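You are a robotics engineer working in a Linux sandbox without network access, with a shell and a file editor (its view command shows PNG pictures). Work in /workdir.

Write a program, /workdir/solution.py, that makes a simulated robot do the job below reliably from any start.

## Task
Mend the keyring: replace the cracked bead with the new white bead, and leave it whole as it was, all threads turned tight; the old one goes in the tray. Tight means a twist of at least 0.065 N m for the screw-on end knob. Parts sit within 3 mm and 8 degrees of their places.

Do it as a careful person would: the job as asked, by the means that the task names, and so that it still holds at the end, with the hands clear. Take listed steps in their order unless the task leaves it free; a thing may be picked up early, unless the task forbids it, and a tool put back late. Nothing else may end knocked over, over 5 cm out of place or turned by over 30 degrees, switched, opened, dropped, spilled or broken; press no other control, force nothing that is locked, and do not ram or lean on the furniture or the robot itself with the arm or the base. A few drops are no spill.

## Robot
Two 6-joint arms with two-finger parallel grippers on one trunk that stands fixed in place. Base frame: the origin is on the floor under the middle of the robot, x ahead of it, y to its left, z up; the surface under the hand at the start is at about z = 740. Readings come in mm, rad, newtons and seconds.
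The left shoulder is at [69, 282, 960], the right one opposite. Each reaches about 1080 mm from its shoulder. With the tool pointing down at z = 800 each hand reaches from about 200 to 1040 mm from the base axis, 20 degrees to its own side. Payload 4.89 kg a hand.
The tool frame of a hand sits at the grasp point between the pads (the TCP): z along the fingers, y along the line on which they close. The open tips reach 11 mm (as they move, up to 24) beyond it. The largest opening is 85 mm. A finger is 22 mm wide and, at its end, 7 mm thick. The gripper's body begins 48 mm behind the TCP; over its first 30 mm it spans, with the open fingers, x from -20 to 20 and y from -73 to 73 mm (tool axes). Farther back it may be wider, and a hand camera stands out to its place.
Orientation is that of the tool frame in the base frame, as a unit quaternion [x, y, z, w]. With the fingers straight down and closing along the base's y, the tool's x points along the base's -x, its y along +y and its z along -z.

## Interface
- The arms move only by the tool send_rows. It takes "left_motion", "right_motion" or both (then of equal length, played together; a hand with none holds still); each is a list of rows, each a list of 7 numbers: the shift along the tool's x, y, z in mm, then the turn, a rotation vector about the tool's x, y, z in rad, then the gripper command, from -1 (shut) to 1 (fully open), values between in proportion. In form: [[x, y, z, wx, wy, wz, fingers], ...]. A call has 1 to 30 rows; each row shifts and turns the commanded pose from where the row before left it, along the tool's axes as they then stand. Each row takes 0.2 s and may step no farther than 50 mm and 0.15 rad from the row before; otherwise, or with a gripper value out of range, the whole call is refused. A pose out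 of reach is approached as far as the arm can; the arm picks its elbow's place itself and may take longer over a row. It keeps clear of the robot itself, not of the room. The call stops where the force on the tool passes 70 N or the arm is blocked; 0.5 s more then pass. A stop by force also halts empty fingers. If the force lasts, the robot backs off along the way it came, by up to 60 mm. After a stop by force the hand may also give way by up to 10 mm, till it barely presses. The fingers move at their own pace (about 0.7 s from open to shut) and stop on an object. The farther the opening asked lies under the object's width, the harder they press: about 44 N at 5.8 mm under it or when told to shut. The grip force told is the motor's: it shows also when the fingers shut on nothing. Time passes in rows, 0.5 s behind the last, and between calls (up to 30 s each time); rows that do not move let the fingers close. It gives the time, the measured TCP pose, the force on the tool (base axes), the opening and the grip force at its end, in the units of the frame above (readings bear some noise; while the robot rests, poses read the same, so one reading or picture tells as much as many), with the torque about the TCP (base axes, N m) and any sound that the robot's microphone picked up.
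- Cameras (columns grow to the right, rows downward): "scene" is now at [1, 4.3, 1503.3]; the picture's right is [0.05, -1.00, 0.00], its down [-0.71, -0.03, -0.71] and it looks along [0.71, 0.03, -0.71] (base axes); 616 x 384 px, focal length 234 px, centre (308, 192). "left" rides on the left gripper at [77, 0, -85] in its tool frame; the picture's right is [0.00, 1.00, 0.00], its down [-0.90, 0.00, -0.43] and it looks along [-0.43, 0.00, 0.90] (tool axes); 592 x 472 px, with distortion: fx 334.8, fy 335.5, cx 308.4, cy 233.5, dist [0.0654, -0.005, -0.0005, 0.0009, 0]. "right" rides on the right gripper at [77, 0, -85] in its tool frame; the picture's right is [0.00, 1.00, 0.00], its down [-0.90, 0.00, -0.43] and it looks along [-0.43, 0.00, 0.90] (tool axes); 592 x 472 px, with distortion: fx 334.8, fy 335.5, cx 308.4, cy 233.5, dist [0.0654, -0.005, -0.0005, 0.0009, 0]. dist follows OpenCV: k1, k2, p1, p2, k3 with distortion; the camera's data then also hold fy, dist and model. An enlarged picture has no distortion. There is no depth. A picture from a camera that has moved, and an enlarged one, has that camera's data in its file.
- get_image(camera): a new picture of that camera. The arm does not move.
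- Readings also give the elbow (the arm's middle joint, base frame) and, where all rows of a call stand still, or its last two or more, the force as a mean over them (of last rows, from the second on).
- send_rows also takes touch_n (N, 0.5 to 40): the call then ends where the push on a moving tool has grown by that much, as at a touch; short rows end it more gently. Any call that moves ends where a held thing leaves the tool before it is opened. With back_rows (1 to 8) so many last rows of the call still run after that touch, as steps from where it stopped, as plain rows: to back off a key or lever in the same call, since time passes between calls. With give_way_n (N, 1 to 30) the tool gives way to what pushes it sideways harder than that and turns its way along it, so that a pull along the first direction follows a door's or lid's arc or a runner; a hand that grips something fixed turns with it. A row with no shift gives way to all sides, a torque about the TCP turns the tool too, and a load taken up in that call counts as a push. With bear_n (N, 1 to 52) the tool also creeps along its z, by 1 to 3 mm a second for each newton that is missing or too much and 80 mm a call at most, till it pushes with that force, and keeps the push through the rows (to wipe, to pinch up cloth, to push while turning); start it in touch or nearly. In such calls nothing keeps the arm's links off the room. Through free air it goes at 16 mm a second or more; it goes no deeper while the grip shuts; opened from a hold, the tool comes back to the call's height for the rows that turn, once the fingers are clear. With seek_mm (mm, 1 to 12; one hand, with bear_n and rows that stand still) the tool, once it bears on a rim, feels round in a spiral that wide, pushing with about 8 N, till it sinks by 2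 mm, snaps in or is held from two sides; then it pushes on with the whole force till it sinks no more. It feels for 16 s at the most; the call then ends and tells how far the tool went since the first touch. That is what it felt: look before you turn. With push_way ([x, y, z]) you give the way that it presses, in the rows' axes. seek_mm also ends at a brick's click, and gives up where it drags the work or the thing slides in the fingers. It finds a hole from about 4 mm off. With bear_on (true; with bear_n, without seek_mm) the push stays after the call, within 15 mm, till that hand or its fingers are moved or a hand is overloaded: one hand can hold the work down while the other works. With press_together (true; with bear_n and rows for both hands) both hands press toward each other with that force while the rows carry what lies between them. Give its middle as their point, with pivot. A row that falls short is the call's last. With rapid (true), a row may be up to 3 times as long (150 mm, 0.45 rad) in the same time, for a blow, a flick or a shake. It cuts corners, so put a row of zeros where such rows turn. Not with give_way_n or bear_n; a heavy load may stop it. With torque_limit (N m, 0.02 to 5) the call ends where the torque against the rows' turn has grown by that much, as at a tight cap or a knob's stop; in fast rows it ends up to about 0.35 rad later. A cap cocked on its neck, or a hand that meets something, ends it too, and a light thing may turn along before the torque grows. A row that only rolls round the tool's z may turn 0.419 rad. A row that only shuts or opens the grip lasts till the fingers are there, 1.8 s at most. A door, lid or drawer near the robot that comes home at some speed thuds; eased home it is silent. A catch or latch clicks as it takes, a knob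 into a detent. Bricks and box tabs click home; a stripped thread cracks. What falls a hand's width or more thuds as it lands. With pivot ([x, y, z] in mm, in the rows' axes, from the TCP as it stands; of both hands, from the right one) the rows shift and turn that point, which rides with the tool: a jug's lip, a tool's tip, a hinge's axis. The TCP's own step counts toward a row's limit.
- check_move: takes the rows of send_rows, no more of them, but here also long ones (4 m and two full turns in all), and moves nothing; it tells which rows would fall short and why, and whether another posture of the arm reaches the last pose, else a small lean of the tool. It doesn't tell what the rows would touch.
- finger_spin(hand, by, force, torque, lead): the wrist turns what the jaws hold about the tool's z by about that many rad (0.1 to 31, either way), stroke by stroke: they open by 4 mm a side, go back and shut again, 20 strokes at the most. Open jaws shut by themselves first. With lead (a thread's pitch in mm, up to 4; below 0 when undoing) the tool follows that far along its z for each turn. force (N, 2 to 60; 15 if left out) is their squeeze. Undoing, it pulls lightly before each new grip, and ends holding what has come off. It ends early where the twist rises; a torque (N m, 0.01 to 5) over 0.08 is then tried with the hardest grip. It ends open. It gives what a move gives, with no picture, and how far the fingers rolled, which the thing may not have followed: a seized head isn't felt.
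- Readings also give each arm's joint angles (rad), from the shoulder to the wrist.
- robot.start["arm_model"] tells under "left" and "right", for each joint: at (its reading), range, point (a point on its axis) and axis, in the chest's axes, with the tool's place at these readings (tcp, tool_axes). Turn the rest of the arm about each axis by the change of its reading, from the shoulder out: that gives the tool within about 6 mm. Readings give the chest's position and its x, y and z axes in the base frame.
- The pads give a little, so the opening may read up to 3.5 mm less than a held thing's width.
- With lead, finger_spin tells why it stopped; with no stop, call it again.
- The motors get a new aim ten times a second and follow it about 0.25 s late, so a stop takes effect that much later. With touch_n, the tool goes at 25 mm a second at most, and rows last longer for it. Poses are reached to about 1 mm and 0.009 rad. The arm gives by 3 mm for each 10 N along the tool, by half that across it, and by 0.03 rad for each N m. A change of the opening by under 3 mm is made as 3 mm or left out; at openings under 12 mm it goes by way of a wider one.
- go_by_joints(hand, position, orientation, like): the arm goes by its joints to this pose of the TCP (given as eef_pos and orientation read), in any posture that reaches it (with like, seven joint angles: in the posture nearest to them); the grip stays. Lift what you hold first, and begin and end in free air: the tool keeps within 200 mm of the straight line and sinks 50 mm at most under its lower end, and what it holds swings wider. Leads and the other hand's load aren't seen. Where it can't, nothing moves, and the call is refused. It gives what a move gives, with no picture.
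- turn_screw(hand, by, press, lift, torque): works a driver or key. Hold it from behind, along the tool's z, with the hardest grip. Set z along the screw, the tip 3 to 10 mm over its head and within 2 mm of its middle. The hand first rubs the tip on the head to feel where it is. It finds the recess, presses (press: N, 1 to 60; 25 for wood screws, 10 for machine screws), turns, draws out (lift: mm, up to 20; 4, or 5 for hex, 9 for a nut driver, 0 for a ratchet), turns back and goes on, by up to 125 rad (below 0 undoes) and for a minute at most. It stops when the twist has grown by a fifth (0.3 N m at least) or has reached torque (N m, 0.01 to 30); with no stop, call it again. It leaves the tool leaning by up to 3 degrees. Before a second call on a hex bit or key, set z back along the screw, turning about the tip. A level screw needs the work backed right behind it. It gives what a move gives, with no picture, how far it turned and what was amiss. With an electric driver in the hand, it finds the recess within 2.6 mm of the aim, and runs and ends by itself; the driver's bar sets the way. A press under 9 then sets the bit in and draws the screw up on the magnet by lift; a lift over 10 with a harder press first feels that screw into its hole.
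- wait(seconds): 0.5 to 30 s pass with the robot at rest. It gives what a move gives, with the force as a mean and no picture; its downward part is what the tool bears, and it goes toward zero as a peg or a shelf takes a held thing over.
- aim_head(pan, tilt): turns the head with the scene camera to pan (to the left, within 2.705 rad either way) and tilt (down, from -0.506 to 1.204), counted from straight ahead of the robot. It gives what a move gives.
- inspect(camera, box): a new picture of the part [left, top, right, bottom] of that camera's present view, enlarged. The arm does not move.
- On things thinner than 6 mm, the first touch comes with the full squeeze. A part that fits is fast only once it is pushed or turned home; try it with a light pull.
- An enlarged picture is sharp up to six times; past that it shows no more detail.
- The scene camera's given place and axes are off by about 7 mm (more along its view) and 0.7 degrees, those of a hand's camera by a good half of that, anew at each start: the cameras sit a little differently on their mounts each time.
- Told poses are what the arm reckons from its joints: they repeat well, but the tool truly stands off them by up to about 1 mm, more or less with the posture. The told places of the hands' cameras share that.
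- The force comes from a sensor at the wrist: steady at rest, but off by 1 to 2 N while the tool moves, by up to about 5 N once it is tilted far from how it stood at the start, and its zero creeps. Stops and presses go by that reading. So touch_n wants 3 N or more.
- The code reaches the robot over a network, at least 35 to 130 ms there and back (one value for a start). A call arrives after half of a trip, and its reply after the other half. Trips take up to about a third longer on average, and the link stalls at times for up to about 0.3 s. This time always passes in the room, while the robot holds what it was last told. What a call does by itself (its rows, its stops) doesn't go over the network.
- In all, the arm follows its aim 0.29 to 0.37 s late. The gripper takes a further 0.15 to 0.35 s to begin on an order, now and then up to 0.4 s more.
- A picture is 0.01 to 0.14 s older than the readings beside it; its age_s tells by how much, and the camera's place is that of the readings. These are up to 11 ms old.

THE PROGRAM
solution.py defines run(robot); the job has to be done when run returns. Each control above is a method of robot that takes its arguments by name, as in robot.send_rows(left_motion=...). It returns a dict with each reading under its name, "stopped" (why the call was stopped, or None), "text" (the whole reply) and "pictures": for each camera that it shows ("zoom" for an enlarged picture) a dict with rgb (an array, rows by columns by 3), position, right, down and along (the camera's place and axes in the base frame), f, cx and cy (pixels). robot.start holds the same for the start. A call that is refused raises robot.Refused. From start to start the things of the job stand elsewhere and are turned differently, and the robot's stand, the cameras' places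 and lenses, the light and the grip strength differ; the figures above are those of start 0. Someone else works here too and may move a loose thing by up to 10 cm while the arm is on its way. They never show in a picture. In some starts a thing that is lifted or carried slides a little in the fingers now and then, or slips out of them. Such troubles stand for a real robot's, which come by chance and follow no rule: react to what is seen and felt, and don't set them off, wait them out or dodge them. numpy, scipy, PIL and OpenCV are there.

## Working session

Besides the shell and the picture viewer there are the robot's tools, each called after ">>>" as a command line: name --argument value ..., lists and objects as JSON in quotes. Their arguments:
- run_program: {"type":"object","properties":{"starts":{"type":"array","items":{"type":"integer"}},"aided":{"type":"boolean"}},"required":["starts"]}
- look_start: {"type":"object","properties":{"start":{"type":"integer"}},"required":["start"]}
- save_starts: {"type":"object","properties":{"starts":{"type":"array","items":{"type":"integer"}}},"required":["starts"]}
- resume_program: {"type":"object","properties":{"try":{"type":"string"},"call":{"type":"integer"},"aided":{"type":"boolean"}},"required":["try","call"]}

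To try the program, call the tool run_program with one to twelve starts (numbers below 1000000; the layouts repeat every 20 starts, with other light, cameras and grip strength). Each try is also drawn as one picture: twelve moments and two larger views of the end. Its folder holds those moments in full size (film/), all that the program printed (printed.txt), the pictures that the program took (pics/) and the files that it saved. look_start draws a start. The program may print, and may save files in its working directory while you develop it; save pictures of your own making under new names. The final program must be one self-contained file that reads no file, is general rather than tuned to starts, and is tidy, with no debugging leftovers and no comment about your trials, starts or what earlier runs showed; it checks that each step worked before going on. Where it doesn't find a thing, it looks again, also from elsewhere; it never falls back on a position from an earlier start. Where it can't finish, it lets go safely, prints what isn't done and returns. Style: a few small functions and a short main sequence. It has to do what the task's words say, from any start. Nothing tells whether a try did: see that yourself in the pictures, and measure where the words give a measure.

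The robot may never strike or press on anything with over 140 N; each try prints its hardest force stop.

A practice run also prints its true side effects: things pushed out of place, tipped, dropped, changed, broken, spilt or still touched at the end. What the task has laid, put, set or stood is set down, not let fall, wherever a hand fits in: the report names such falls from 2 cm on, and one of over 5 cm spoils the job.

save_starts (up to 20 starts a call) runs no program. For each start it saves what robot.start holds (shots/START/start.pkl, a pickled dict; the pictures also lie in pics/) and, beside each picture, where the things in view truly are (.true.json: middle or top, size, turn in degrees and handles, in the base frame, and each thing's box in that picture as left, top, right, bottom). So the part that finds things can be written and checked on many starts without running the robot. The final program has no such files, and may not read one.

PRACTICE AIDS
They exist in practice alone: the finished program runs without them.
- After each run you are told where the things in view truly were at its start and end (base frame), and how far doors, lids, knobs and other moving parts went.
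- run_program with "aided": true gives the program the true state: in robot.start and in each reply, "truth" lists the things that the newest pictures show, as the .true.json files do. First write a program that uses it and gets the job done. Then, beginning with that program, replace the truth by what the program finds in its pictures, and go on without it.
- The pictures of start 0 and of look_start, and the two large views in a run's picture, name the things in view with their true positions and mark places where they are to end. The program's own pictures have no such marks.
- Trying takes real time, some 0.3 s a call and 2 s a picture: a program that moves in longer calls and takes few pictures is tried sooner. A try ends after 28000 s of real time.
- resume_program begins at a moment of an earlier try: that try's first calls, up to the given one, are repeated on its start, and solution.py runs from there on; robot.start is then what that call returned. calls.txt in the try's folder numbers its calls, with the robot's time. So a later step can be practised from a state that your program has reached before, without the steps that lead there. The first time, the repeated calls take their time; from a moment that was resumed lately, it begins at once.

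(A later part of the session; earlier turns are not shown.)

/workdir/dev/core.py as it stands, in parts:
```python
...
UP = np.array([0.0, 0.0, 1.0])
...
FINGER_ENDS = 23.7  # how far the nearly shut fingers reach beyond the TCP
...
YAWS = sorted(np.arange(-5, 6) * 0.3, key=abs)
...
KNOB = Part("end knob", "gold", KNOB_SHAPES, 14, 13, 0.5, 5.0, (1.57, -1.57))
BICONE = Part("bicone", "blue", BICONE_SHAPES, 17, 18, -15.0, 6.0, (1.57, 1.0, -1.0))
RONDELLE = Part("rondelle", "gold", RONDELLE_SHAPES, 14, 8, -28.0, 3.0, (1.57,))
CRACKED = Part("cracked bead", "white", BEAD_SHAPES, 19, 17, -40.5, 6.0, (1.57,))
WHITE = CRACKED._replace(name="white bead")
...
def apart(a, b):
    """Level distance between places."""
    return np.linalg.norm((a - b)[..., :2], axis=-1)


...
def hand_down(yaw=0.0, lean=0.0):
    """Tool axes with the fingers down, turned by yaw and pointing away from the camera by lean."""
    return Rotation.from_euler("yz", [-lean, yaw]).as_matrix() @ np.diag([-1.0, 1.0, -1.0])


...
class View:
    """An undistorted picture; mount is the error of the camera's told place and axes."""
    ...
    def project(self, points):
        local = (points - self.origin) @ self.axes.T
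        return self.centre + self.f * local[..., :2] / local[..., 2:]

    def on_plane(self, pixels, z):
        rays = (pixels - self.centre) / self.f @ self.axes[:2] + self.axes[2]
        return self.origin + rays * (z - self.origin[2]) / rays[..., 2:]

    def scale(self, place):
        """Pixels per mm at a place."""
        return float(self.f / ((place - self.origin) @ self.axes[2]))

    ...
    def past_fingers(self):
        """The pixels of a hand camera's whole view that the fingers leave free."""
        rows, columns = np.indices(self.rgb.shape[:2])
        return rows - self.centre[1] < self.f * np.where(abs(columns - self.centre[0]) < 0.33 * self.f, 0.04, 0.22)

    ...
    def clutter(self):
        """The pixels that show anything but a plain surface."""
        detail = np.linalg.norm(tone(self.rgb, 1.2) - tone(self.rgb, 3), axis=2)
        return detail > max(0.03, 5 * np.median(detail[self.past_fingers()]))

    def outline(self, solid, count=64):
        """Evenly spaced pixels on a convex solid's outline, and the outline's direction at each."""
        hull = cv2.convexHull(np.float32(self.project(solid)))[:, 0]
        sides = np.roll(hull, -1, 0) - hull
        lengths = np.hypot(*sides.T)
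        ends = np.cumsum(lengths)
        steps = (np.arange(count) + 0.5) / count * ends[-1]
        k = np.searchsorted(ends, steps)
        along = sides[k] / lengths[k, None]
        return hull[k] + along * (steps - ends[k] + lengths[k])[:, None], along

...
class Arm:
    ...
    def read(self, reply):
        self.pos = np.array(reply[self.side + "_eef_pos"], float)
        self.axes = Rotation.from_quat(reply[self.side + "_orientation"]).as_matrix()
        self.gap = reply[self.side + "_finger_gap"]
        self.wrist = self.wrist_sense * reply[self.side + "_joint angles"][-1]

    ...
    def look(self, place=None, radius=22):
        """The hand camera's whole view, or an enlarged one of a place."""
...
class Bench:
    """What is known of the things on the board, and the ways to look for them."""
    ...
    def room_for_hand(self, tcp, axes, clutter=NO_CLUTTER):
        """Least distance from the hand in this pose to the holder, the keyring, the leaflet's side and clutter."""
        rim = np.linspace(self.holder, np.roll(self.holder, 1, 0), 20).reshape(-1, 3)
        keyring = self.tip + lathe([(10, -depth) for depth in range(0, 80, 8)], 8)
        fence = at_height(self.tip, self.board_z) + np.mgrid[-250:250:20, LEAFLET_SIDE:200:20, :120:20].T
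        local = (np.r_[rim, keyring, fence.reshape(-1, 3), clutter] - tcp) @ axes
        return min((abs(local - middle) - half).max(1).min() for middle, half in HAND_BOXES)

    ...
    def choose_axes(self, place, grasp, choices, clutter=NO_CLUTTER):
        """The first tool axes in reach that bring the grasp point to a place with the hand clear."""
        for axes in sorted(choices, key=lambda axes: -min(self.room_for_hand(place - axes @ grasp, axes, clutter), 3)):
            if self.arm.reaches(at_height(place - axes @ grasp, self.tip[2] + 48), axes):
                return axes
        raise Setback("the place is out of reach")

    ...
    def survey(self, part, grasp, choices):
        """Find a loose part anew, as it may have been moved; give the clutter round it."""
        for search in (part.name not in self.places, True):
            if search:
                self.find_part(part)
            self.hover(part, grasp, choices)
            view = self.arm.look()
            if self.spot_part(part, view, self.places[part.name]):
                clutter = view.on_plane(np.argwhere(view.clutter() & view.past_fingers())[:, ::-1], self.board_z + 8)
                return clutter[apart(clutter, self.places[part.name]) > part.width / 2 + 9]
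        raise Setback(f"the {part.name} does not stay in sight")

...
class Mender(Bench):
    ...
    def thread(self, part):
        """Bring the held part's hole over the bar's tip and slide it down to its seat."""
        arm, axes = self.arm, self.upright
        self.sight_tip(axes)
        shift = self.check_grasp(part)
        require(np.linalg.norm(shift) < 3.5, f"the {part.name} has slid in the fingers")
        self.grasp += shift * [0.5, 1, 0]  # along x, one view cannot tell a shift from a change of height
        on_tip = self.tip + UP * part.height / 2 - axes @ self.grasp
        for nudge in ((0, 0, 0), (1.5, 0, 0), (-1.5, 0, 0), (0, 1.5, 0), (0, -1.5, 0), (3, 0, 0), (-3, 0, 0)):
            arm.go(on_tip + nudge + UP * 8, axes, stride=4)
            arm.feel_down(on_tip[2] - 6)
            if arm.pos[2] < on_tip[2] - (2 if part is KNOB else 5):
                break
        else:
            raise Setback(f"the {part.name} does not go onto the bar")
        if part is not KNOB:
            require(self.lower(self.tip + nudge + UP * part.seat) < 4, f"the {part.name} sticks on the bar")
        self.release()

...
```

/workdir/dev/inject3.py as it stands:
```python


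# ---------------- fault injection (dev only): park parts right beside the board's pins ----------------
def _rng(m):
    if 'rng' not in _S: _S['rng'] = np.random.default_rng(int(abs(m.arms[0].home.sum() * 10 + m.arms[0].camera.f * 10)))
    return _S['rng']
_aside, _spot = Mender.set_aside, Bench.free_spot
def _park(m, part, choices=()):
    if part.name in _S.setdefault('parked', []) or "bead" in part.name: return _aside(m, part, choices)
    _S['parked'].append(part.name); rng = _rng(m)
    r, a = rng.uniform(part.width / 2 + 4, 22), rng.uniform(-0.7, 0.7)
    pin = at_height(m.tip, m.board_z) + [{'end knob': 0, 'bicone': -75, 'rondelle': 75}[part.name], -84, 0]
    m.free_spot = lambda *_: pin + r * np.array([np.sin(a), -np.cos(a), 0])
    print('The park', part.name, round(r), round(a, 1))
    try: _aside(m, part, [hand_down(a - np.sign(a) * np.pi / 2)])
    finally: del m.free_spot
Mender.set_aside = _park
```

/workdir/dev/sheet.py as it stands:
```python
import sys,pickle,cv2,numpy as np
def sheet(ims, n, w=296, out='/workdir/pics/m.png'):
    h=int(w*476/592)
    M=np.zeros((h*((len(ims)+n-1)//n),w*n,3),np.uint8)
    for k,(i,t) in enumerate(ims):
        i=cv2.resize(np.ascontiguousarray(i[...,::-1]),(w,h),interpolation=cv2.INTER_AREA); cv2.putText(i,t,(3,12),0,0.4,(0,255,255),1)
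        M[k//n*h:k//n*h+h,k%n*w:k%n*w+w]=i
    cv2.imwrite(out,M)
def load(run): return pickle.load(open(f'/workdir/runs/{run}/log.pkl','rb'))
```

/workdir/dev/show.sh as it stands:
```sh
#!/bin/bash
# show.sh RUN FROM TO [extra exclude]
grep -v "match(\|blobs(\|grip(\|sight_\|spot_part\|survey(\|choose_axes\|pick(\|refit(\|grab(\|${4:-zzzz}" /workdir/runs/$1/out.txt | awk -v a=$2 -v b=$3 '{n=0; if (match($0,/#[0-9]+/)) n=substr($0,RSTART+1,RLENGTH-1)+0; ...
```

```bash
cd /workdir; tail -8 runs/030_start400/out.txt | cut -c1-150; sed -i 's/^    m.free_spot = lambda/    _spot(m, part, hand_down())\n    m.free_spot = lambda/' dev/inject3.py; cat dev/core.py dev/debug.py dev/inject3.py > solution.py; python -c "import ast;ast.parse(open('solution.py').read())"; grep "thread(end knob)\|stroke(-" runs/030_start408/out.txt | sed 's/pos.*TRUE/TRUE/' | cut -c1-130; dev/show.sh 030_start408 170 300 "other_places\|patches\|identify\|free_spot\|lower(\|take(" | grep "close_on\|check_grasp" | cut -c1-160
```

```text
                      ~~^^^^^^^^^^^^^^^
  File "solution.py", line 729, in discard
    yaws = heading(self.open_board, self.tray) + np.array([0, 0.2, 0.4, -0.2, 0.6, -0.4, -0.6])
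           ~~~~~~~^^^^^^^^^^^^^^^^^^^^^^^^^^^^
  File "solution.py", line 88, in heading
    return np.arctan2(end[1] - start[1], end[0] - start[0])
                               ~~~~~^^^
TypeError: 'NoneType' object is not subscriptable
 thread(end knob) -> None t=461.6 #279 TRUE [751.0, 0.0, 861.0] yaw 146.0 tilt 0
 stroke(-2.80,2.80,-0.45) -> None t=480.6 #289 M [0.03, -0.07, 0.03] TRUE [750.0, 1.0, 861.0] yaw -174.0 tilt 0
 stroke(-2.80,2.80,-0.45) -> None t=493.2 #294 M [-0.06, 0.0, 0.03] TRUE [751.0, 1.0, 860.0] yaw -135.0 tilt 0
 stroke(-2.80,2.80,-0.45) -> None t=505.7 #299 M [-0.08, 0.1, 0.03] TRUE [750.0, 1.0, 860.0] yaw -96.0 tilt 0
 stroke(-2.80,2.80,-0.45) -> None t=520.5 #304 M [-0.03, 0.04, 0.01] TRUE [750.0, 1.0, 860.0] yaw -57.0 tilt 0
 stroke(-2.80,2.80,-0.45) -> None t=533.9 #309 M [-0.05, -0.03, 0.0] TRUE [751.0, 1.0, 859.0] yaw -17.0 tilt 0
 stroke(-2.80,2.80,-0.45) -> None t=546.8 #314 M [-0.08, -0.01, 0.03] TRUE [751.0, 1.0, 859.0] yaw 22.0 tilt 0
 stroke(-2.80,2.80,-0.45) -> 5.06 t=558.9 #319 M [-0.04, 0.06, -0.04] TRUE [751.0, 1.0, 858.0] yaw 93.0 tilt 0
 stroke(-1.10,1.10,0) -> 0.96 t=571.9 #324 M [-0.03, -0.08, 0.01] TRUE [750.0, 1.0, 858.0] yaw 50.0 tilt 0
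 stroke(-1.10,1.10,0) -> 0.55 t=581.4 #329 M [-0.07, -0.07, 0.0] TRUE [750.0, 1.0, 858.0] yaw 34.0 tilt 0
 stroke(-1.10,1.10,0) -> 0.68 t=590.5 #334 M [-0.01, -0.03, 0.02] TRUE [750.0, 1.0, 858.0] yaw 26.0 tilt 0
 stroke(-1.10,1.10,0) -> 0.11 t=597.8 #339 M [-0.14, -0.12, 0.02] TRUE [751.0, 1.0, 858.0] yaw 20.0 tilt 0
 close_on(white bead,[660.52 -92.73 756.7 ],<-0.00,0.00>) -> None t=324.5 #188 pos [661. -92.5 773.3] gap 18.9 TRUE [661.0, -93.0, 757.0] yaw -139.0 tilt 0
 check_grasp(white bead) -> [-0.68 0.22 -0. ] t=328.7 #192 pos [750.5 2.9 905.4] gap 18.9 TRUE [751.0, 3.0, 889.0] yaw -139.0 tilt 0
 close_on(rondelle,[817.49 -94.08 752.2 ],<-0.00,0.00>) -> None t=365.8 #216 pos [817.2 -88.9 772.8] gap 13.1 TRUE [818.0, -89.0, 752.0] yaw 73.0 tilt 0
 check_grasp(rondelle) -> [ 0.36 -0.05 0. ] t=369.8 #220 pos [750.5 1.3 906.5] gap 13.1 TRUE [751.0, 1.0, 886.0] yaw 73.0 tilt 1
 close_on(bicone,[681.49 -41.41 757.2 ],<-0.00,0.00>) -> None t=407.0 #244 pos [681.6 -41.4 774.2] gap 17.9 TRUE [682.0, -42.0, 757.0] yaw 3.0 tilt 0
 check_grasp(bicone) -> [-0.37 0.14 -0. ] t=411.0 #248 pos [749.5 2.1 905.9] gap 17.9 TRUE [749.0, 2.0, 889.0] yaw 3.0 tilt 0
 close_on(end knob,[753.68 -98.34 754.7 ],<1.50,0.00>) -> None t=449.0 #272 pos [753.8 -98.7 773.1] gap 14.0 TRUE [754.0, -99.0, 755.0] yaw 146.0 tilt 1
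 check_grasp(end knob) -> [-0.32 0.57 -0. ] t=453.0 #276 pos [750.2 1.5 905.5] gap 14.0 TRUE [750.0, 1.0, 888.0] yaw 146.0 tilt 1
```

>>> run_program --starts '[400,401,402,409,410,406]' --aided true

```text
start 400: the program ran to its end; ended at 605 s after 373 calls; force stops 0; side effects: none; picture: runs/031_start400/film.png
truly, at the start (base frame, mm): keyring bar middle [752.0, 2.0, 805.0], turned 0.0 degrees; large blue bicone middle [752.0, 2.0, 792.0], turned 0.0 degrees; white bead middle [647.0, -73.0, 756.0], turned -19.0 degrees; tray top [902.0, -3.0, 752.0], turned 0.0 degrees; keyring leaflet middle [698.0, 271.0, 873.0], turned 1.0 degrees; green bead middle [602.0, -58.0, 756.0], turned 0.0 degrees; yellow bead middle [577.0, -3.0, 756.0], turned 0.0 degrees; mending board middle [752.0, -38.0, 747.0], turned 0.0 degrees; slotted keyring holder middle [752.0, 2.0, 764.0], turned 0.0 degrees
truly, at the end (base frame, mm): keyring bar middle [752.0, 2.0, 805.0], turned -1.0 degrees; large blue bicone middle [752.0, 2.0, 792.0], turned -1.0 degrees; gold rondelle middle [752.0, 2.0, 805.0], turned -1.0 degrees; white bead middle [751.0, 2.0, 817.0], turned -26.0 degrees; gold rondelle middle [751.0, 2.0, 830.0], turned -69.0 degrees; large blue bicone middle [751.0, 2.0, 843.0], turned 85.0 degrees; screw-on end knob middle [752.0, 2.0, 858.0], turned 150.0 degrees; cracked bead middle [901.0, -5.0, 760.0], turned 16.0 degrees; tray top [902.0, -3.0, 752.0], turned 0.0 degrees; green bead middle [602.0, -58.0, 756.0], turned 0.0 degrees; yellow bead middle [577.0, -3.0, 756.0], turned 0.0 degrees; slotted keyring holder middle [752.0, 2.0, 764.0], turned 0.0 degrees; mending board middle [752.0, -38.0, 747.0], turned 0.0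 degrees; tray middle [902.0, -3.0, 758.0], turned 0.0 degrees; keyring leaflet middle [698.0, 271.0, 873.0], turned 1.0 degrees
The park end knob 17 -0.6
The park bicone 19 -0.0
The park rondelle 12 0.7
Trying again: the rondelle sticks on the bar.
The keyring is mended and the cracked bead is in the tray.

start 401: the program ran to its end; ended at 492 s after 341 calls; force stops 0; side effects: none; picture: runs/031_start401/film.png
truly, at the start (base frame, mm): keyring bar middle [802.0, 52.0, 805.0], turned 0.0 degrees; large blue bicone middle [802.0, 52.0, 792.0], turned 0.0 degrees; gold rondelle middle [802.0, 52.0, 805.0], turned 0.0 degrees; white bead middle [710.0, 4.0, 756.0], turned 135.0 degrees; gold rondelle middle [802.0, 52.0, 830.0], turned 0.0 degrees; large blue bicone middle [802.0, 52.0, 843.0], turned 0.0 degrees; screw-on end knob middle [802.0, 52.0, 858.0], turned 0.0 degrees; cracked bead middle [802.0, 52.0, 817.0], turned 0.0 degrees; tray top [952.0, 47.0, 752.0], turned 0.0 degrees; green bead middle [652.0, -8.0, 756.0], turned 0.0 degrees; yellow bead middle [627.0, 47.0, 756.0], turned 0.0 degrees; mending board middle [802.0, 12.0, 747.0], turned 0.0 degrees; slotted keyring holder middle [802.0, 52.0, 764.0], turned 0.0 degrees; keyring leaflet middle [827.0, 298.0, 873.0], turned 4.0 degrees
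truly, at the end (base frame, mm): keyring bar middle [801.0, 47.0, 805.0], turned 1.0 degrees; large blue bicone middle [801.0, 47.0, 792.0], turned 2.0 degrees; gold rondelle middle [801.0, 46.0, 805.0], turned 2.0 degrees; white bead middle [800.0, 46.0, 817.0], turned 135.0 degrees; gold rondelle middle [801.0, 46.0, 830.0], turned 68.0 degrees; large blue bicone middle [784.0, 43.0, 788.0], turned -67.0 degrees; screw-on end knob middle [810.0, -53.0, 755.0], turned 163.0 degrees; cracked bead middle [954.0, 41.0, 760.0], turned 30.0 degrees; tray top [951.0, 42.0, 752.0], turned 0.0 degrees; green bead middle [651.0, -13.0, 756.0], turned 0.0 degrees; yellow bead middle [626.0, 42.0, 756.0], turned 0.0 degrees; slotted keyring holder middle [801.0, 47.0, 764.0], turned 0.0 degrees; mending board middle [801.0, 6.0, 747.0], turned 0.0 degrees; tray middle [951.0, 42.0, 758.0], turned 0.0 degrees; keyring leaflet middle [827.0, 298.0, 873.0], turned 4.0 degrees
The park end knob 18 0.5
The park bicone 15 -0.1
The park rondelle 14 -0.4
Trying again: the bicone is not at its seat.
Trying again: the bicone is not in sight.
Trying again: the bicone is not in sight.
Trying again: the bicone is not in sight.
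The job stops, as the bicone is not in sight. Not done: put on the bicone, put on the end knob, tighten the end knob.

start 402: the program ran to its end; ended at 542 s after 339 calls; force stops 0; side effects: none; picture: runs/031_start402/film.png
truly, at the start (base frame, mm): keyring bar middle [752.0, 2.0, 805.0], turned 0.0 degrees; large blue bicone middle [752.0, 2.0, 792.0], turned 0.0 degrees; gold rondelle middle [752.0, 2.0, 805.0], turned 0.0 degrees; white bead middle [561.0, -51.0, 756.0], turned -37.0 degrees; gold rondelle middle [752.0, 2.0, 830.0], turned 0.0 degrees; large blue bicone middle [752.0, 2.0, 843.0], turned 0.0 degrees; screw-on end knob middle [752.0, 2.0, 858.0], turned 0.0 degrees; cracked bead middle [752.0, 2.0, 817.0], turned 0.0 degrees; tray top [902.0, -3.0, 752.0], turned 0.0 degrees; keyring leaflet middle [796.0, 269.0, 873.0], turned 7.0 degrees; slotted keyring holder middle [752.0, 2.0, 764.0], turned 0.0 degrees; yellow bead middle [577.0, -3.0, 756.0], turned 0.0 degrees; green bead middle [602.0, -58.0, 756.0], turned 0.0 degrees; mending board middle [752.0, -38.0, 747.0], turned 0.0 degrees; tray middle [902.0, -3.0, 758.0], turned 0.0 degrees
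truly, at the end (base frame, mm): keyring bar middle [751.0, 2.0, 805.0], turned 0.0 degrees; large blue bicone middle [751.0, 2.0, 792.0], turned 0.0 degrees; gold rondelle middle [751.0, 2.0, 805.0], turned 0.0 degrees; white bead middle [751.0, 3.0, 817.0], turned -38.0 degrees; gold rondelle middle [751.0, 3.0, 830.0], turned -62.0 degrees; large blue bicone middle [751.0, 3.0, 843.0], turned 66.0 degrees; screw-on end knob middle [751.0, 2.0, 858.0], turned 155.0 degrees; cracked bead middle [902.0, -5.0, 760.0], turned 14.0 degrees; tray top [902.0, -3.0, 752.0], turned 0.0 degrees; green bead middle [602.0, -58.0, 756.0], turned 0.0 degrees; yellow bead middle [577.0, -3.0, 756.0], turned 0.0 degrees; slotted keyring holder middle [752.0, 2.0, 764.0], turned 0.0 degrees; mending board middle [752.0, -38.0, 747.0], turned 0.0 degrees; tray middle [902.0, -3.0, 758.0], turned 0.0 degrees; keyring leaflet middle [796.0, 269.0, 873.0], turned 7.0 degrees
The park end knob 21 -0.5
The park bicone 18 -0.2
The park rondelle 17 0.4
The keyring is mended and the cracked bead is in the tray.

start 409: the program ran to its end; ended at 735 s after 472 calls; force stops 0; side effects: none; picture: runs/031_start409/film.png
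truly, at the start (base frame, mm): keyring bar middle [752.0, 2.0, 805.0], turned 0.0 degrees; large blue bicone middle [752.0, 2.0, 792.0], turned 0.0 degrees; gold rondelle middle [752.0, 2.0, 805.0], turned 0.0 degrees; white bead middle [559.0, -71.0, 756.0], turned 79.0 degrees; gold rondelle middle [752.0, 2.0, 830.0], turned 0.0 degrees; large blue bicone middle [752.0, 2.0, 843.0], turned 0.0 degrees; screw-on end knob middle [752.0, 2.0, 858.0], turned 0.0 degrees; cracked bead middle [752.0, 2.0, 817.0], turned 0.0 degrees; tray top [902.0, -3.0, 752.0], turned 0.0 degrees; keyring leaflet middle [663.0, 249.0, 873.0], turned 6.0 degrees; green bead middle [602.0, -58.0, 756.0], turned 0.0 degrees; yellow bead middle [577.0, -3.0, 756.0], turned 0.0 degrees; mending board middle [752.0, -38.0, 747.0], turned 0.0 degrees; slotted keyring holder middle [752.0, 2.0, 764.0], turned 0.0 degrees
truly, at the end (base frame, mm): keyring bar middle [751.0, -1.0, 805.0], turned -1.0 degrees; large blue bicone middle [751.0, -1.0, 792.0], turned -1.0 degrees; gold rondelle middle [751.0, -1.0, 805.0], turned -1.0 degrees; white bead middle [751.0, -1.0, 817.0], turned 71.0 degrees; gold rondelle middle [751.0, -1.0, 830.0], turned 110.0 degrees; large blue bicone middle [751.0, -1.0, 843.0], turned -73.0 degrees; screw-on end knob middle [750.0, -1.0, 858.0], turned 175.0 degrees; cracked bead middle [900.0, -8.0, 760.0], turned 14.0 degrees; tray top [902.0, -7.0, 752.0], turned 0.0 degrees; green bead middle [602.0, -61.0, 756.0], turned 0.0 degrees; yellow bead middle [577.0, -5.0, 756.0], turned 0.0 degrees; slotted keyring holder middle [752.0, -1.0, 764.0], turned 0.0 degrees; mending board middle [752.0, -41.0, 747.0], turned 0.0 degrees; keyring leaflet middle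 [663.0, 249.0, 873.0], turned 6.0 degrees; tray middle [902.0, -7.0, 758.0], turned 0.0 degrees
The park end knob 20 -0.0
The park bicone 13 0.1
The park rondelle 13 0.2
Trying again: the rondelle is not between the fingers.
Trying again: the rondelle has slid in the fingers.
Trying again: the end knob has moved.
The keyring is mended and the cracked bead is in the tray.

start 410: the program ran to its end; ended at 595 s after 358 calls; force stops 0; side effects: none; picture: runs/031_start410/film.png
truly, at the start (base frame, mm): keyring bar middle [802.0, 52.0, 805.0], turned 0.0 degrees; large blue bicone middle [802.0, 52.0, 792.0], turned 0.0 degrees; gold rondelle middle [802.0, 52.0, 805.0], turned 0.0 degrees; white bead middle [697.0, 10.0, 756.0], turned -175.0 degrees; gold rondelle middle [802.0, 52.0, 830.0], turned 0.0 degrees; large blue bicone middle [802.0, 52.0, 843.0], turned 0.0 degrees; screw-on end knob middle [802.0, 52.0, 858.0], turned 0.0 degrees; cracked bead middle [802.0, 52.0, 817.0], turned 0.0 degrees; tray top [952.0, 47.0, 752.0], turned 0.0 degrees; keyring leaflet middle [727.0, 312.0, 873.0], turned -5.0 degrees; green bead middle [652.0, -8.0, 756.0], turned 0.0 degrees; yellow bead middle [627.0, 47.0, 756.0], turned 0.0 degrees
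truly, at the end (base frame, mm): keyring bar middle [802.0, 52.0, 805.0], turned 0.0 degrees; large blue bicone middle [802.0, 52.0, 792.0], turned 0.0 degrees; gold rondelle middle [802.0, 52.0, 805.0], turned 0.0 degrees; white bead middle [802.0, 52.0, 817.0], turned -177.0 degrees; gold rondelle middle [802.0, 52.0, 830.0], turned 58.0 degrees; large blue bicone middle [802.0, 53.0, 843.0], turned 71.0 degrees; screw-on end knob middle [802.0, 52.0, 858.0], turned 31.0 degrees; cracked bead middle [956.0, 47.0, 760.0], turned 25.0 degrees; tray top [952.0, 47.0, 752.0], turned 0.0 degrees; green bead middle [652.0, -8.0, 756.0], turned 0.0 degrees; yellow bead middle [627.0, 47.0, 756.0], turned 0.0 degrees; slotted keyring holder middle [802.0, 52.0, 764.0], turned 0.0 degrees; mending board middle [802.0, 12.0, 747.0], turned 0.0 degrees; keyring leaflet middle [727.0, 312.0, 873.0], turned -5.0 degrees; tray middle [952.0, 47.0, 758.0], turned 0.0 degrees
The park end knob 20 0.5
The park bicone 18 -0.4
The park rondelle 20 -0.7
The keyring is mended and the cracked bead is in the tray.

start 406: the program ran to its end; ended at 601 s after 393 calls; force stops 0; side effects: none; picture: runs/031_start406/film.png
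truly, at the start (base frame, mm): keyring bar middle [852.0, 52.0, 805.0], turned 0.0 degrees; large blue bicone middle [852.0, 52.0, 792.0], turned 0.0 degrees; gold rondelle middle [852.0, 52.0, 805.0], turned 0.0 degrees; white bead middle [743.0, -26.0, 756.0], turned -47.0 degrees; gold rondelle middle [852.0, 52.0, 830.0], turned 0.0 degrees; large blue bicone middle [852.0, 52.0, 843.0], turned 0.0 degrees; screw-on end knob middle [852.0, 52.0, 858.0], turned 0.0 degrees; cracked bead middle [852.0, 52.0, 817.0], turned 0.0 degrees; tray top [1002.0, 47.0, 752.0], turned 0.0 degrees; green bead middle [702.0, -8.0, 756.0], turned 0.0 degrees; yellow bead middle [677.0, 47.0, 756.0], turned 0.0 degrees; keyring leaflet middle [892.0, 288.0, 873.0], turned 5.0 degrees
truly, at the end (base frame, mm): keyring bar middle [853.0, 52.0, 805.0], turned 0.0 degrees; large blue bicone middle [853.0, 53.0, 792.0], turned 0.0 degrees; gold rondelle middle [853.0, 53.0, 805.0], turned 0.0 degrees; white bead middle [853.0, 52.0, 817.0], turned -49.0 degrees; gold rondelle middle [853.0, 52.0, 830.0], turned 1.0 degrees; large blue bicone middle [853.0, 53.0, 843.0], turned -81.0 degrees; screw-on end knob middle [853.0, 52.0, 858.0], turned 134.0 degrees; cracked bead middle [1002.0, 45.0, 760.0], turned -19.0 degrees; tray top [1002.0, 47.0, 752.0], turned 0.0 degrees; yellow bead middle [677.0, 47.0, 756.0], turned 0.0 degrees; slotted keyring holder middle [852.0, 52.0, 764.0], turned 0.0 degrees; green bead middle [702.0, -8.0, 756.0], turned 0.0 degrees; keyring leaflet middle [888.0, 298.0, 873.0], turned 2.0 degrees; mending board middle [852.0, 12.0, 747.0], turned 0.0 degrees; tray middle [1002.0, 47.0, 758.0], turned 0.0 degrees
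The park end knob 11 -0.3
Trying again: the place is out of reach.
The park bicone 17 0.4
The park rondelle 15 0.6
Trying again: the place is out of reach.
Trying again: the bicone has moved.
The keyring is mended and the cracked bead is in the tray.
```

```bash
cd /workdir; grep -v "grip(\|other_places\|choose_axes" runs/031_start401/out.txt | sed -n '/refit(rondelle)/,/not at its seat/p' | sed 's/res \[[^]]*\] //; s/tip \[[^]]*\] //; s/grasp \[[^]]*\] //; s/  */ /g' | cut -c1-175 | tail -22; dev/show.sh 031_start400 200 260 "other_places\|patches\|identify\|free_spot\|take(" | grep "close_on\|check_grasp\|lower\|thread\|Try" | cut -c1-160
```

```text
 feel_down(764.90) -> True t=381.1 #256 pos [724.9 -49.2 771.3] F [0.0, -0.9, 1.0]
 close_on(bicone,[724.34 -49.66 757.2 ],<-0.00,0.00>) -> None t=385.5 #259 pos [723.7 -45.5 775.2] gap 17.2 TRUE [720.0, -45.0, 758.0] yaw 84.0 tilt 44
 grab(bicone,[ 0. 0. 17.7],<-0.00,0.00>) -> None t=385.5 #259 pos [723.7 -45.5 775.2] gap 17.2 TRUE [720.0, -45.0, 758.0] yaw 84.0 tilt 44
 pick(bicone) -> None t=385.5 #259 pos [723.7 -45.5 775.2] gap 17.2 TRUE [720.0, -45.0, 758.0] yaw 84.0 tilt 44
 match(TIP_SHAPES,[800.89 48.8 858.2 ],4) -> (0.74,[282.06 247.01]) t=389.5 #262 OFF 2.8 IN thread:bicone/sight_tip
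 sight_tip(<-0.00,0.00>) -> None t=389.5 #262 pos [799.5 48.9 906.9] gap 17.2 TRUE [800.0, 47.0, 805.0] yaw 2.0 tilt 0
 match(BICONE_SHAPES,[800.04 48.94 888.96],7) -> (0.60,[313.8 220.94]) t=389.5 #263 OFF 2.3 IN thread:bicone/check_grasp:bicone
 check_grasp(bicone) -> [ 2.76 -0.24 -0. ] t=389.5 #263 pos [799.5 48.9 906.9] gap 17.2 TRUE [796.0, 49.0, 890.0] yaw 83.0 tilt 43
 feel_down(879.14) -> True t=395.4 #265 pos [800.2 46.6 883.4] F [-0.1, -1.2, 0.6]
 feel_down(879.14) -> True t=400.8 #267 pos [803.1 46.1 883.4] F [0.2, -1.2, 1.1]
 feel_down(879.14) -> True t=406.3 #269 pos [799.9 46.5 883.4] F [0.3, -0.9, 0.5]
 feel_down(879.14) -> True t=411.8 #271 pos [800.8 47.2 883. ] F [0.3, -0.6, 0.8]
 feel_down(879.14) -> True t=417.2 #273 pos [802.2 45. 883.8] F [-0.3, -0.5, 0.7]
 feel_down(879.14) -> True t=422.6 #275 pos [803.9 45.9 883.6] F [0.0, -1.4, 0.6]
 feel_down(879.14) -> False t=428.8 #277 pos [797.9 46.2 878.5] F [0.3, -0.5, 0.3]
 feel_down(855.14) -> True t=433.5 #279 pos [797.7 46.4 859.8] F [0.2, -1.0, 1.7]
 lower([797.44 45.99 843.2 ]) -> -1.34 t=433.5 #279 pos [797.7 46.4 859.8] gap 17.2 TRUE [802.0, 47.0, 805.0] yaw 1.0 tilt 3
 thread(bicone) -> None t=435.3 #280 pos [797.7 46.4 859.9] gap 30.4 TRUE [801.0, 47.0, 792.0] yaw 2.0 tilt 0
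 match(BICONE_SHAPES,[800.44 45.99 843.2 ],5) -> (0.29,[337.49 198.37]) t=437.7 #283 OFF 5.3 IN refit:bicone/sight_on_bar:bicone
 sight_on_bar(bicone) -> None t=437.7 #283 pos [801.2 45.9 906.2] gap 30.4 TRUE [801.0, 47.0, 792.0] yaw 2.0 tilt 0
refit(bicone) -> ! t=437.7 #283 pos [801.2 45.9 906.2] gap 30.4 TRUE [801.0, 47.0, 792.0] yaw 2.0 tilt 0
Trying again: the bicone is not at its seat.
 thread(white bead) -> None t=318.2 #200 pos [751.4 3.6 835.3] gap 30.0 TRUE [752.0, 2.0, 817.0] yaw -23.0 tilt 0
 close_on(rondelle,[834.05 -89.79 752.8 ],<-0.00,0.00>) -> None t=339.4 #219 pos [833.6 -88.2 773.4] gap 14.8 TRUE [833.0, -89.0, 755.0] yaw -51.0 tilt 20
 check_grasp(rondelle) -> [-2.61 -0.07 0. ] t=343.3 #223 pos [752.1 3. 906.9] gap 14.8 TRUE [752.0, 2.0, 889.0] yaw -51.0 tilt 20
 lower([752.02 2.86 830.8 ]) -> 22.31 t=351.0 #226 pos [750.9 2.8 873.7] gap 14.1 
 thread(rondelle) -> ! t=351.0 #226 pos [750.9 2.8 873.7] gap 14.1 TRUE [752.0, 2.0, 857.0] yaw -80.0 tilt 7
Trying again: the rondelle sticks on the bar.
 lower([681.02 -49.14 752.8 ]) -> -0.49 t=363.9 #233 pos [679.1 -49. 772.9] gap 14.1 
 close_on(rondelle,[680.33 -48.77 752.8 ],<-0.00,0.00>) -> None t=387.8 #252 pos [680.6 -48.7 773.4] gap 13.3 TRUE [680.0, -49.0, 753.0] yaw -66.0 tilt 2
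 check_grasp(rondelle) -> [-1.44 -0.12 -0. ] t=391.5 #256 pos [751.6 2.4 905.5] gap 13.3 TRUE [751.0, 1.0, 886.0] yaw -66.0 tilt 2
 lower([751.97 2.82 830.8 ]) -> -1.40 t=402.9 #260 pos [751.6 3.1 850. ] gap 13.3 
```

```bash
cd /workdir; python - <<'E'
import re,glob,numpy as np,collections
R=[]
for f in sorted(glob.glob('/workdir/runs/0[23]*_*/out.txt')+glob.glob('/workdir/runs/01[489]*_*/out.txt')):
    cur=None
    for l in open(f):
        m=re.search(r'check_grasp\((.*?)\) -> \[(.*?)\]',l)
        if m:
            t=re.search(r'tilt (\d+)',l); cur=[f.split('/')[-2],m[1],np.array(m[2].split(),float)[:2],t and int(t[1]),0]
        elif cur and re.search(r'feel_down\(8[78]',l): cur[4]+=1
        elif cur and 'thread(' in l: R.append(cur+['!' not in l.split('t=')[0]]); cur=None
n=np.array([np.linalg.norm(r[2]) for r in R]); print(len(R),np.percentile(n,[50,90,95,98]))
for r in R:
    if np.linalg.norm(r[2])>1.8 or r[4]>1 or not r[5]: print(r)
E
cat > dev/t_pin2.py <<'E'
import sys,glob,pickle,re; sys.path.insert(0,'/workdir/dev')
from sheet import sheet
from core import *
P={p.name:p for p in (KNOB,BICONE,RONDELLE,WHITE,CRACKED)}
items=[]
for run in sorted(sum((glob.glob(f'/workdir/runs/{g}') for g in sys.argv[1:]),[])):
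    files=sorted(glob.glob(run+'/pics/*_zoom.png'), key=lambda f:int(f.split('/')[-1].split('_')[0]))
    log=pickle.load(open(run+'/log.pkl','rb')); txt=open(run+'/out.txt').read()
    m=re.findall(r'mount \[(.*?)\] \[(.*?)\]',txt)[-1]; mount=np.r_[np.array(m[0].split(),float),np.radians(np.array(m[1].split(),float))]
    for i,e in enumerate(log):
        if 'survey' in e['tag'] and 'find_part' not in e['tag'] and e['tag'].split('/')[-1].startswith('identify') and i<len(files):
            m=re.search(rf"identify\((.*?),.*-> \[(.*?)\] t=\S+ #{e['n']} ",txt)
            if not m: continue
            part,p=P[m[1]],np.array(m[2].split(),float)
            v=View(dict(e['pic'],rgb=cv2.imread(files[i])[...,::-1].copy()),mount)
            px=np.argwhere(v.clutter()&v.past_fingers()); cl=v.on_plane(px[:,::-1],p[2])
            k=apart(cl,p)>np.linalg.norm(part.shapes[0],axis=1).max()+2
            o=v.rgb.copy(); o[px[k,0],px[k,1]]=(255,0,255); o[px[~k,0],px[~k,1]]=(0,255,255)
            items.append((o,f"{run[-3:]} {k.sum()}"))
print(len(items),v.rgb.shape,v.scale(p))
sheet(items[:48],8,180)
E
python dev/t_pin2.py '031_start40[019]' '027*' 028_start305
```

```text
247 [0.75960516 1.36462744 1.65976222 2.18192657]
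['019_start33', 'bicone', array([-0.05, -0.16]), 125, 7, False]
['019_start33', 'bicone', array([-0.64, -0.16]), 125, 7, False]
['019_start33', 'bicone', array([-0.54, -0.04]), 125, 7, False]
['019_start33', 'bicone', array([0.  , 0.14]), 125, 7, False]
['020_start106', 'bicone', array([-0.49, -1.81]), 6, 1, True]
['020_start111', 'rondelle', array([-3.82, -0.09]), 16, 0, False]
['027_start206', 'rondelle', array([-1.06,  1.01]), 12, 2, True]
['028_start307', 'rondelle', array([-3.07, -0.57]), 8, 1, True]
['029_start307', 'bicone', array([-0.35, -0.75]), 3, 2, True]
['029_start315', 'rondelle', array([-1.75,  0.43]), 5, 1, True]
['031_start400', 'rondelle', array([-2.61, -0.07]), 20, 1, False]
['031_start401', 'bicone', array([ 2.76, -0.24]), 43, 7, True]
['031_start402', 'rondelle', array([-1.87,  1.05]), 12, 1, True]
['031_start409', 'rondelle', array([-3.63, -0.16]), 2, 0, False]
['031_start409', 'bicone', array([ 0.56, -0.38]), 8, 2, True]
60 (476, 592, 3) 8.116578348576269
```

View /workdir/pics/m.png

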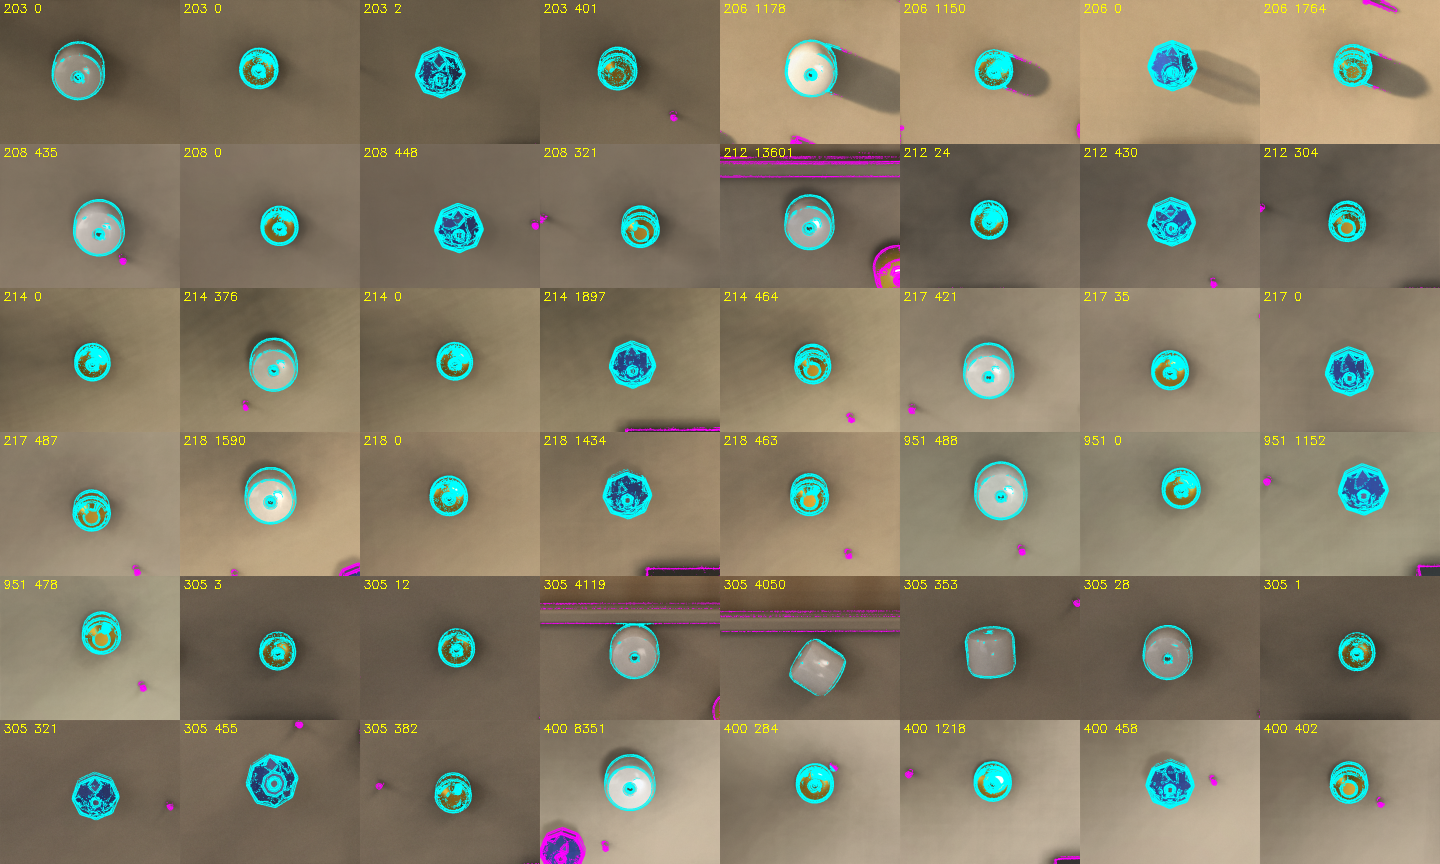

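```bash
cd /workdir; python - <<'E'
s=open('dev/core.py').read()
def rep(a,b):
    global s
    assert s.count(a)==1,a
    s=s.replace(a,b)
rep("""                clutter = view.on_plane(np.argwhere(view.clutter() & view.past_fingers())[:, ::-1], self.board_z + 8)
                return clutter[apart(clutter, self.places[part.name]) > part.width / 2 + 9]
""","""                place, radius = self.places[part.name], np.linalg.norm(part.shapes[0], axis=1).max()
                return np.r_[view.clutter_round(place, 20), self.arm.look(place).clutter_round(place, radius + 2)]
""")
rep('''    def outline(self, solid''','''    def clutter_round(self, place, radius):
        """Places of the clutter beyond a radius round a place, without specks of grain."""
        speck = np.ones((int(0.6 * self.scale(place)) | 1,) * 2)
        mask = cv2.morphologyEx(np.uint8(self.clutter() & self.past_fingers()), cv2.MORPH_OPEN, speck)
        places = self.on_plane(np.argwhere(mask)[:, ::-1], place[2])
        return places[apart(places, place) > radius]

    def outline(self, solid''')
rep(", (0, -1.5, 0), (3, 0, 0), (-3, 0, 0)):",", (0, -1.5, 0)):")
rep("np.linalg.norm(shift) < 3.5","np.linalg.norm(shift) < 2.5")
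open('dev/core.py','w').write(s)
E
cat > dev/t_pin3.py <<'E'
import sys,glob,pickle,re; sys.path.insert(0,'/workdir/dev')
from sheet import sheet
from core import *
P={p.name:p for p in (KNOB,BICONE,RONDELLE,WHITE,CRACKED)}
items=[];n=0
for run in sorted(sum((glob.glob(f'/workdir/runs/{g}') for g in sys.argv[1:]),[])):
    files=sorted(glob.glob(run+'/pics/*_zoom.png'), key=lambda f:int(f.split('/')[-1].split('_')[0]))
    log=pickle.load(open(run+'/log.pkl','rb')); txt=open(run+'/out.txt').read()
    m=re.findall(r'tip \[([^]]*)\] mount \[(.*?)\] \[(.*?)\]',txt)[-1]; mount=np.r_[np.array(m[1].split(),float),np.radians(np.array(m[2].split(),float))]
    b=Bench.__new__(Bench); b.tip=np.array(m[0].split(),float); b.board_z=b.tip[2]-110; b.holder=b.tip+[[38,27,-78],[38,-27,-78],[-38,-27,-78],[-38,27,-78]]
    V=lambda i:View(dict(log[i]['pic'],rgb=cv2.imread(files[i])[...,::-1].copy()),mount)
    for i,e in enumerate(log):
        if e['tag'].split('/')[-1].startswith('survey'): w=i
        if 'survey' in e['tag'] and 'find_part' not in e['tag'] and e['tag'].split('/')[-1].startswith('identify') and i<len(files):
            m=re.search(rf"identify\((.*?),.*-> \[(.*?)\] t=\S+ #{e['n']} ",txt)
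            if not m: continue
            part,p=P[m[1]],np.array(m[2].split(),float); v=V(i); n+=1
            far=V(w).clutter_round(p,20); near=v.clutter_round(p,np.linalg.norm(part.shapes[0],axis=1).max()+2)
            g=UP*(FINGER_ENDS-part.bite); ch=[(y,l) for l in (0,.2,.4) for y in YAWS]; res=[]
            for cl in (far,np.r_[far,near]):
                cl=cl[apart(cl,p)<70]
                r=[min(b.room_for_hand(p-hand_down(*c)@g,hand_down(*c),cl),3) for c in ch]; res.append((*ch[np.argmax(r)],max(r),max(r[:11])))
            if res[0][:2]!=res[1][:2] or res[1][1]:
                o=v.rgb.copy(); px=v.project(near).round().astype(int); o[px[:,1],px[:,0]]=(255,0,255)
                cv2.polylines(o,[v.project(p+np.array([[11,22,0],[11,-22,0],[-11,-22,0],[-11,22,0]])@hand_down(res[1][0]).T).astype(np.int32)],True,(0,255,0),3)
                items.append((o,f"{run[-3:]} l{res[1][1]} r{res[1][2]:.1f}/{res[1][3]:.1f}"))
print(n,len(items))
sheet(items[:48],8,180)
E
python dev/t_pin3.py '031*' '020*' '027*' 028_start30[4578]
```

```text
155 30
```

View /workdir/pics/m.png

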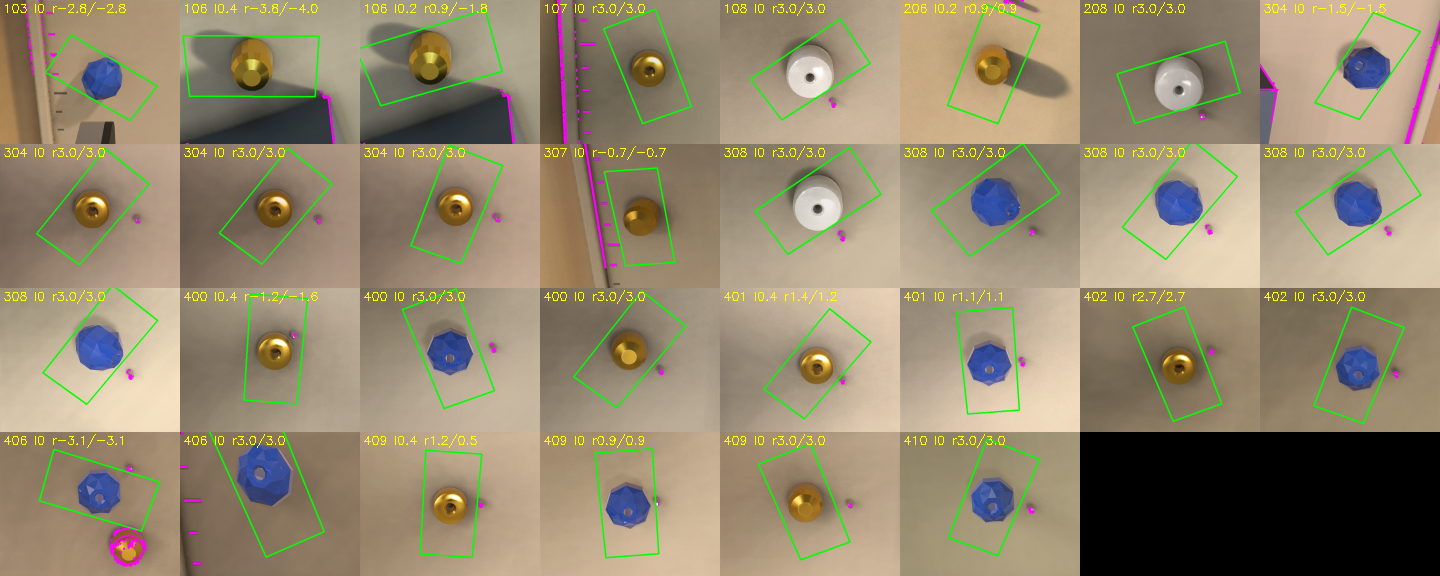

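```bash
cd /workdir; python - <<'E'
s=open('dev/core.py').read()
def rep(a,b):
    global s
    assert s.count(a)==1,a
    s=s.replace(a,b)
rep("""        for axes in sorted(choices, key=lambda axes: -min(self.room_for_hand(place - axes @ grasp, axes, clutter), 3)):
""","""        for axes in sorted(choices, key=lambda a: -min(round(self.room_for_hand(place - a @ grasp, a, clutter)), 3)):
""")
open('dev/core.py','w').write(s)
E
awk 'length>120' dev/core.py; cat dev/core.py dev/debug.py dev/inject3.py > solution.py; python -c "import ast;ast.parse(open('solution.py').read())"
```

```text
(no output)
```

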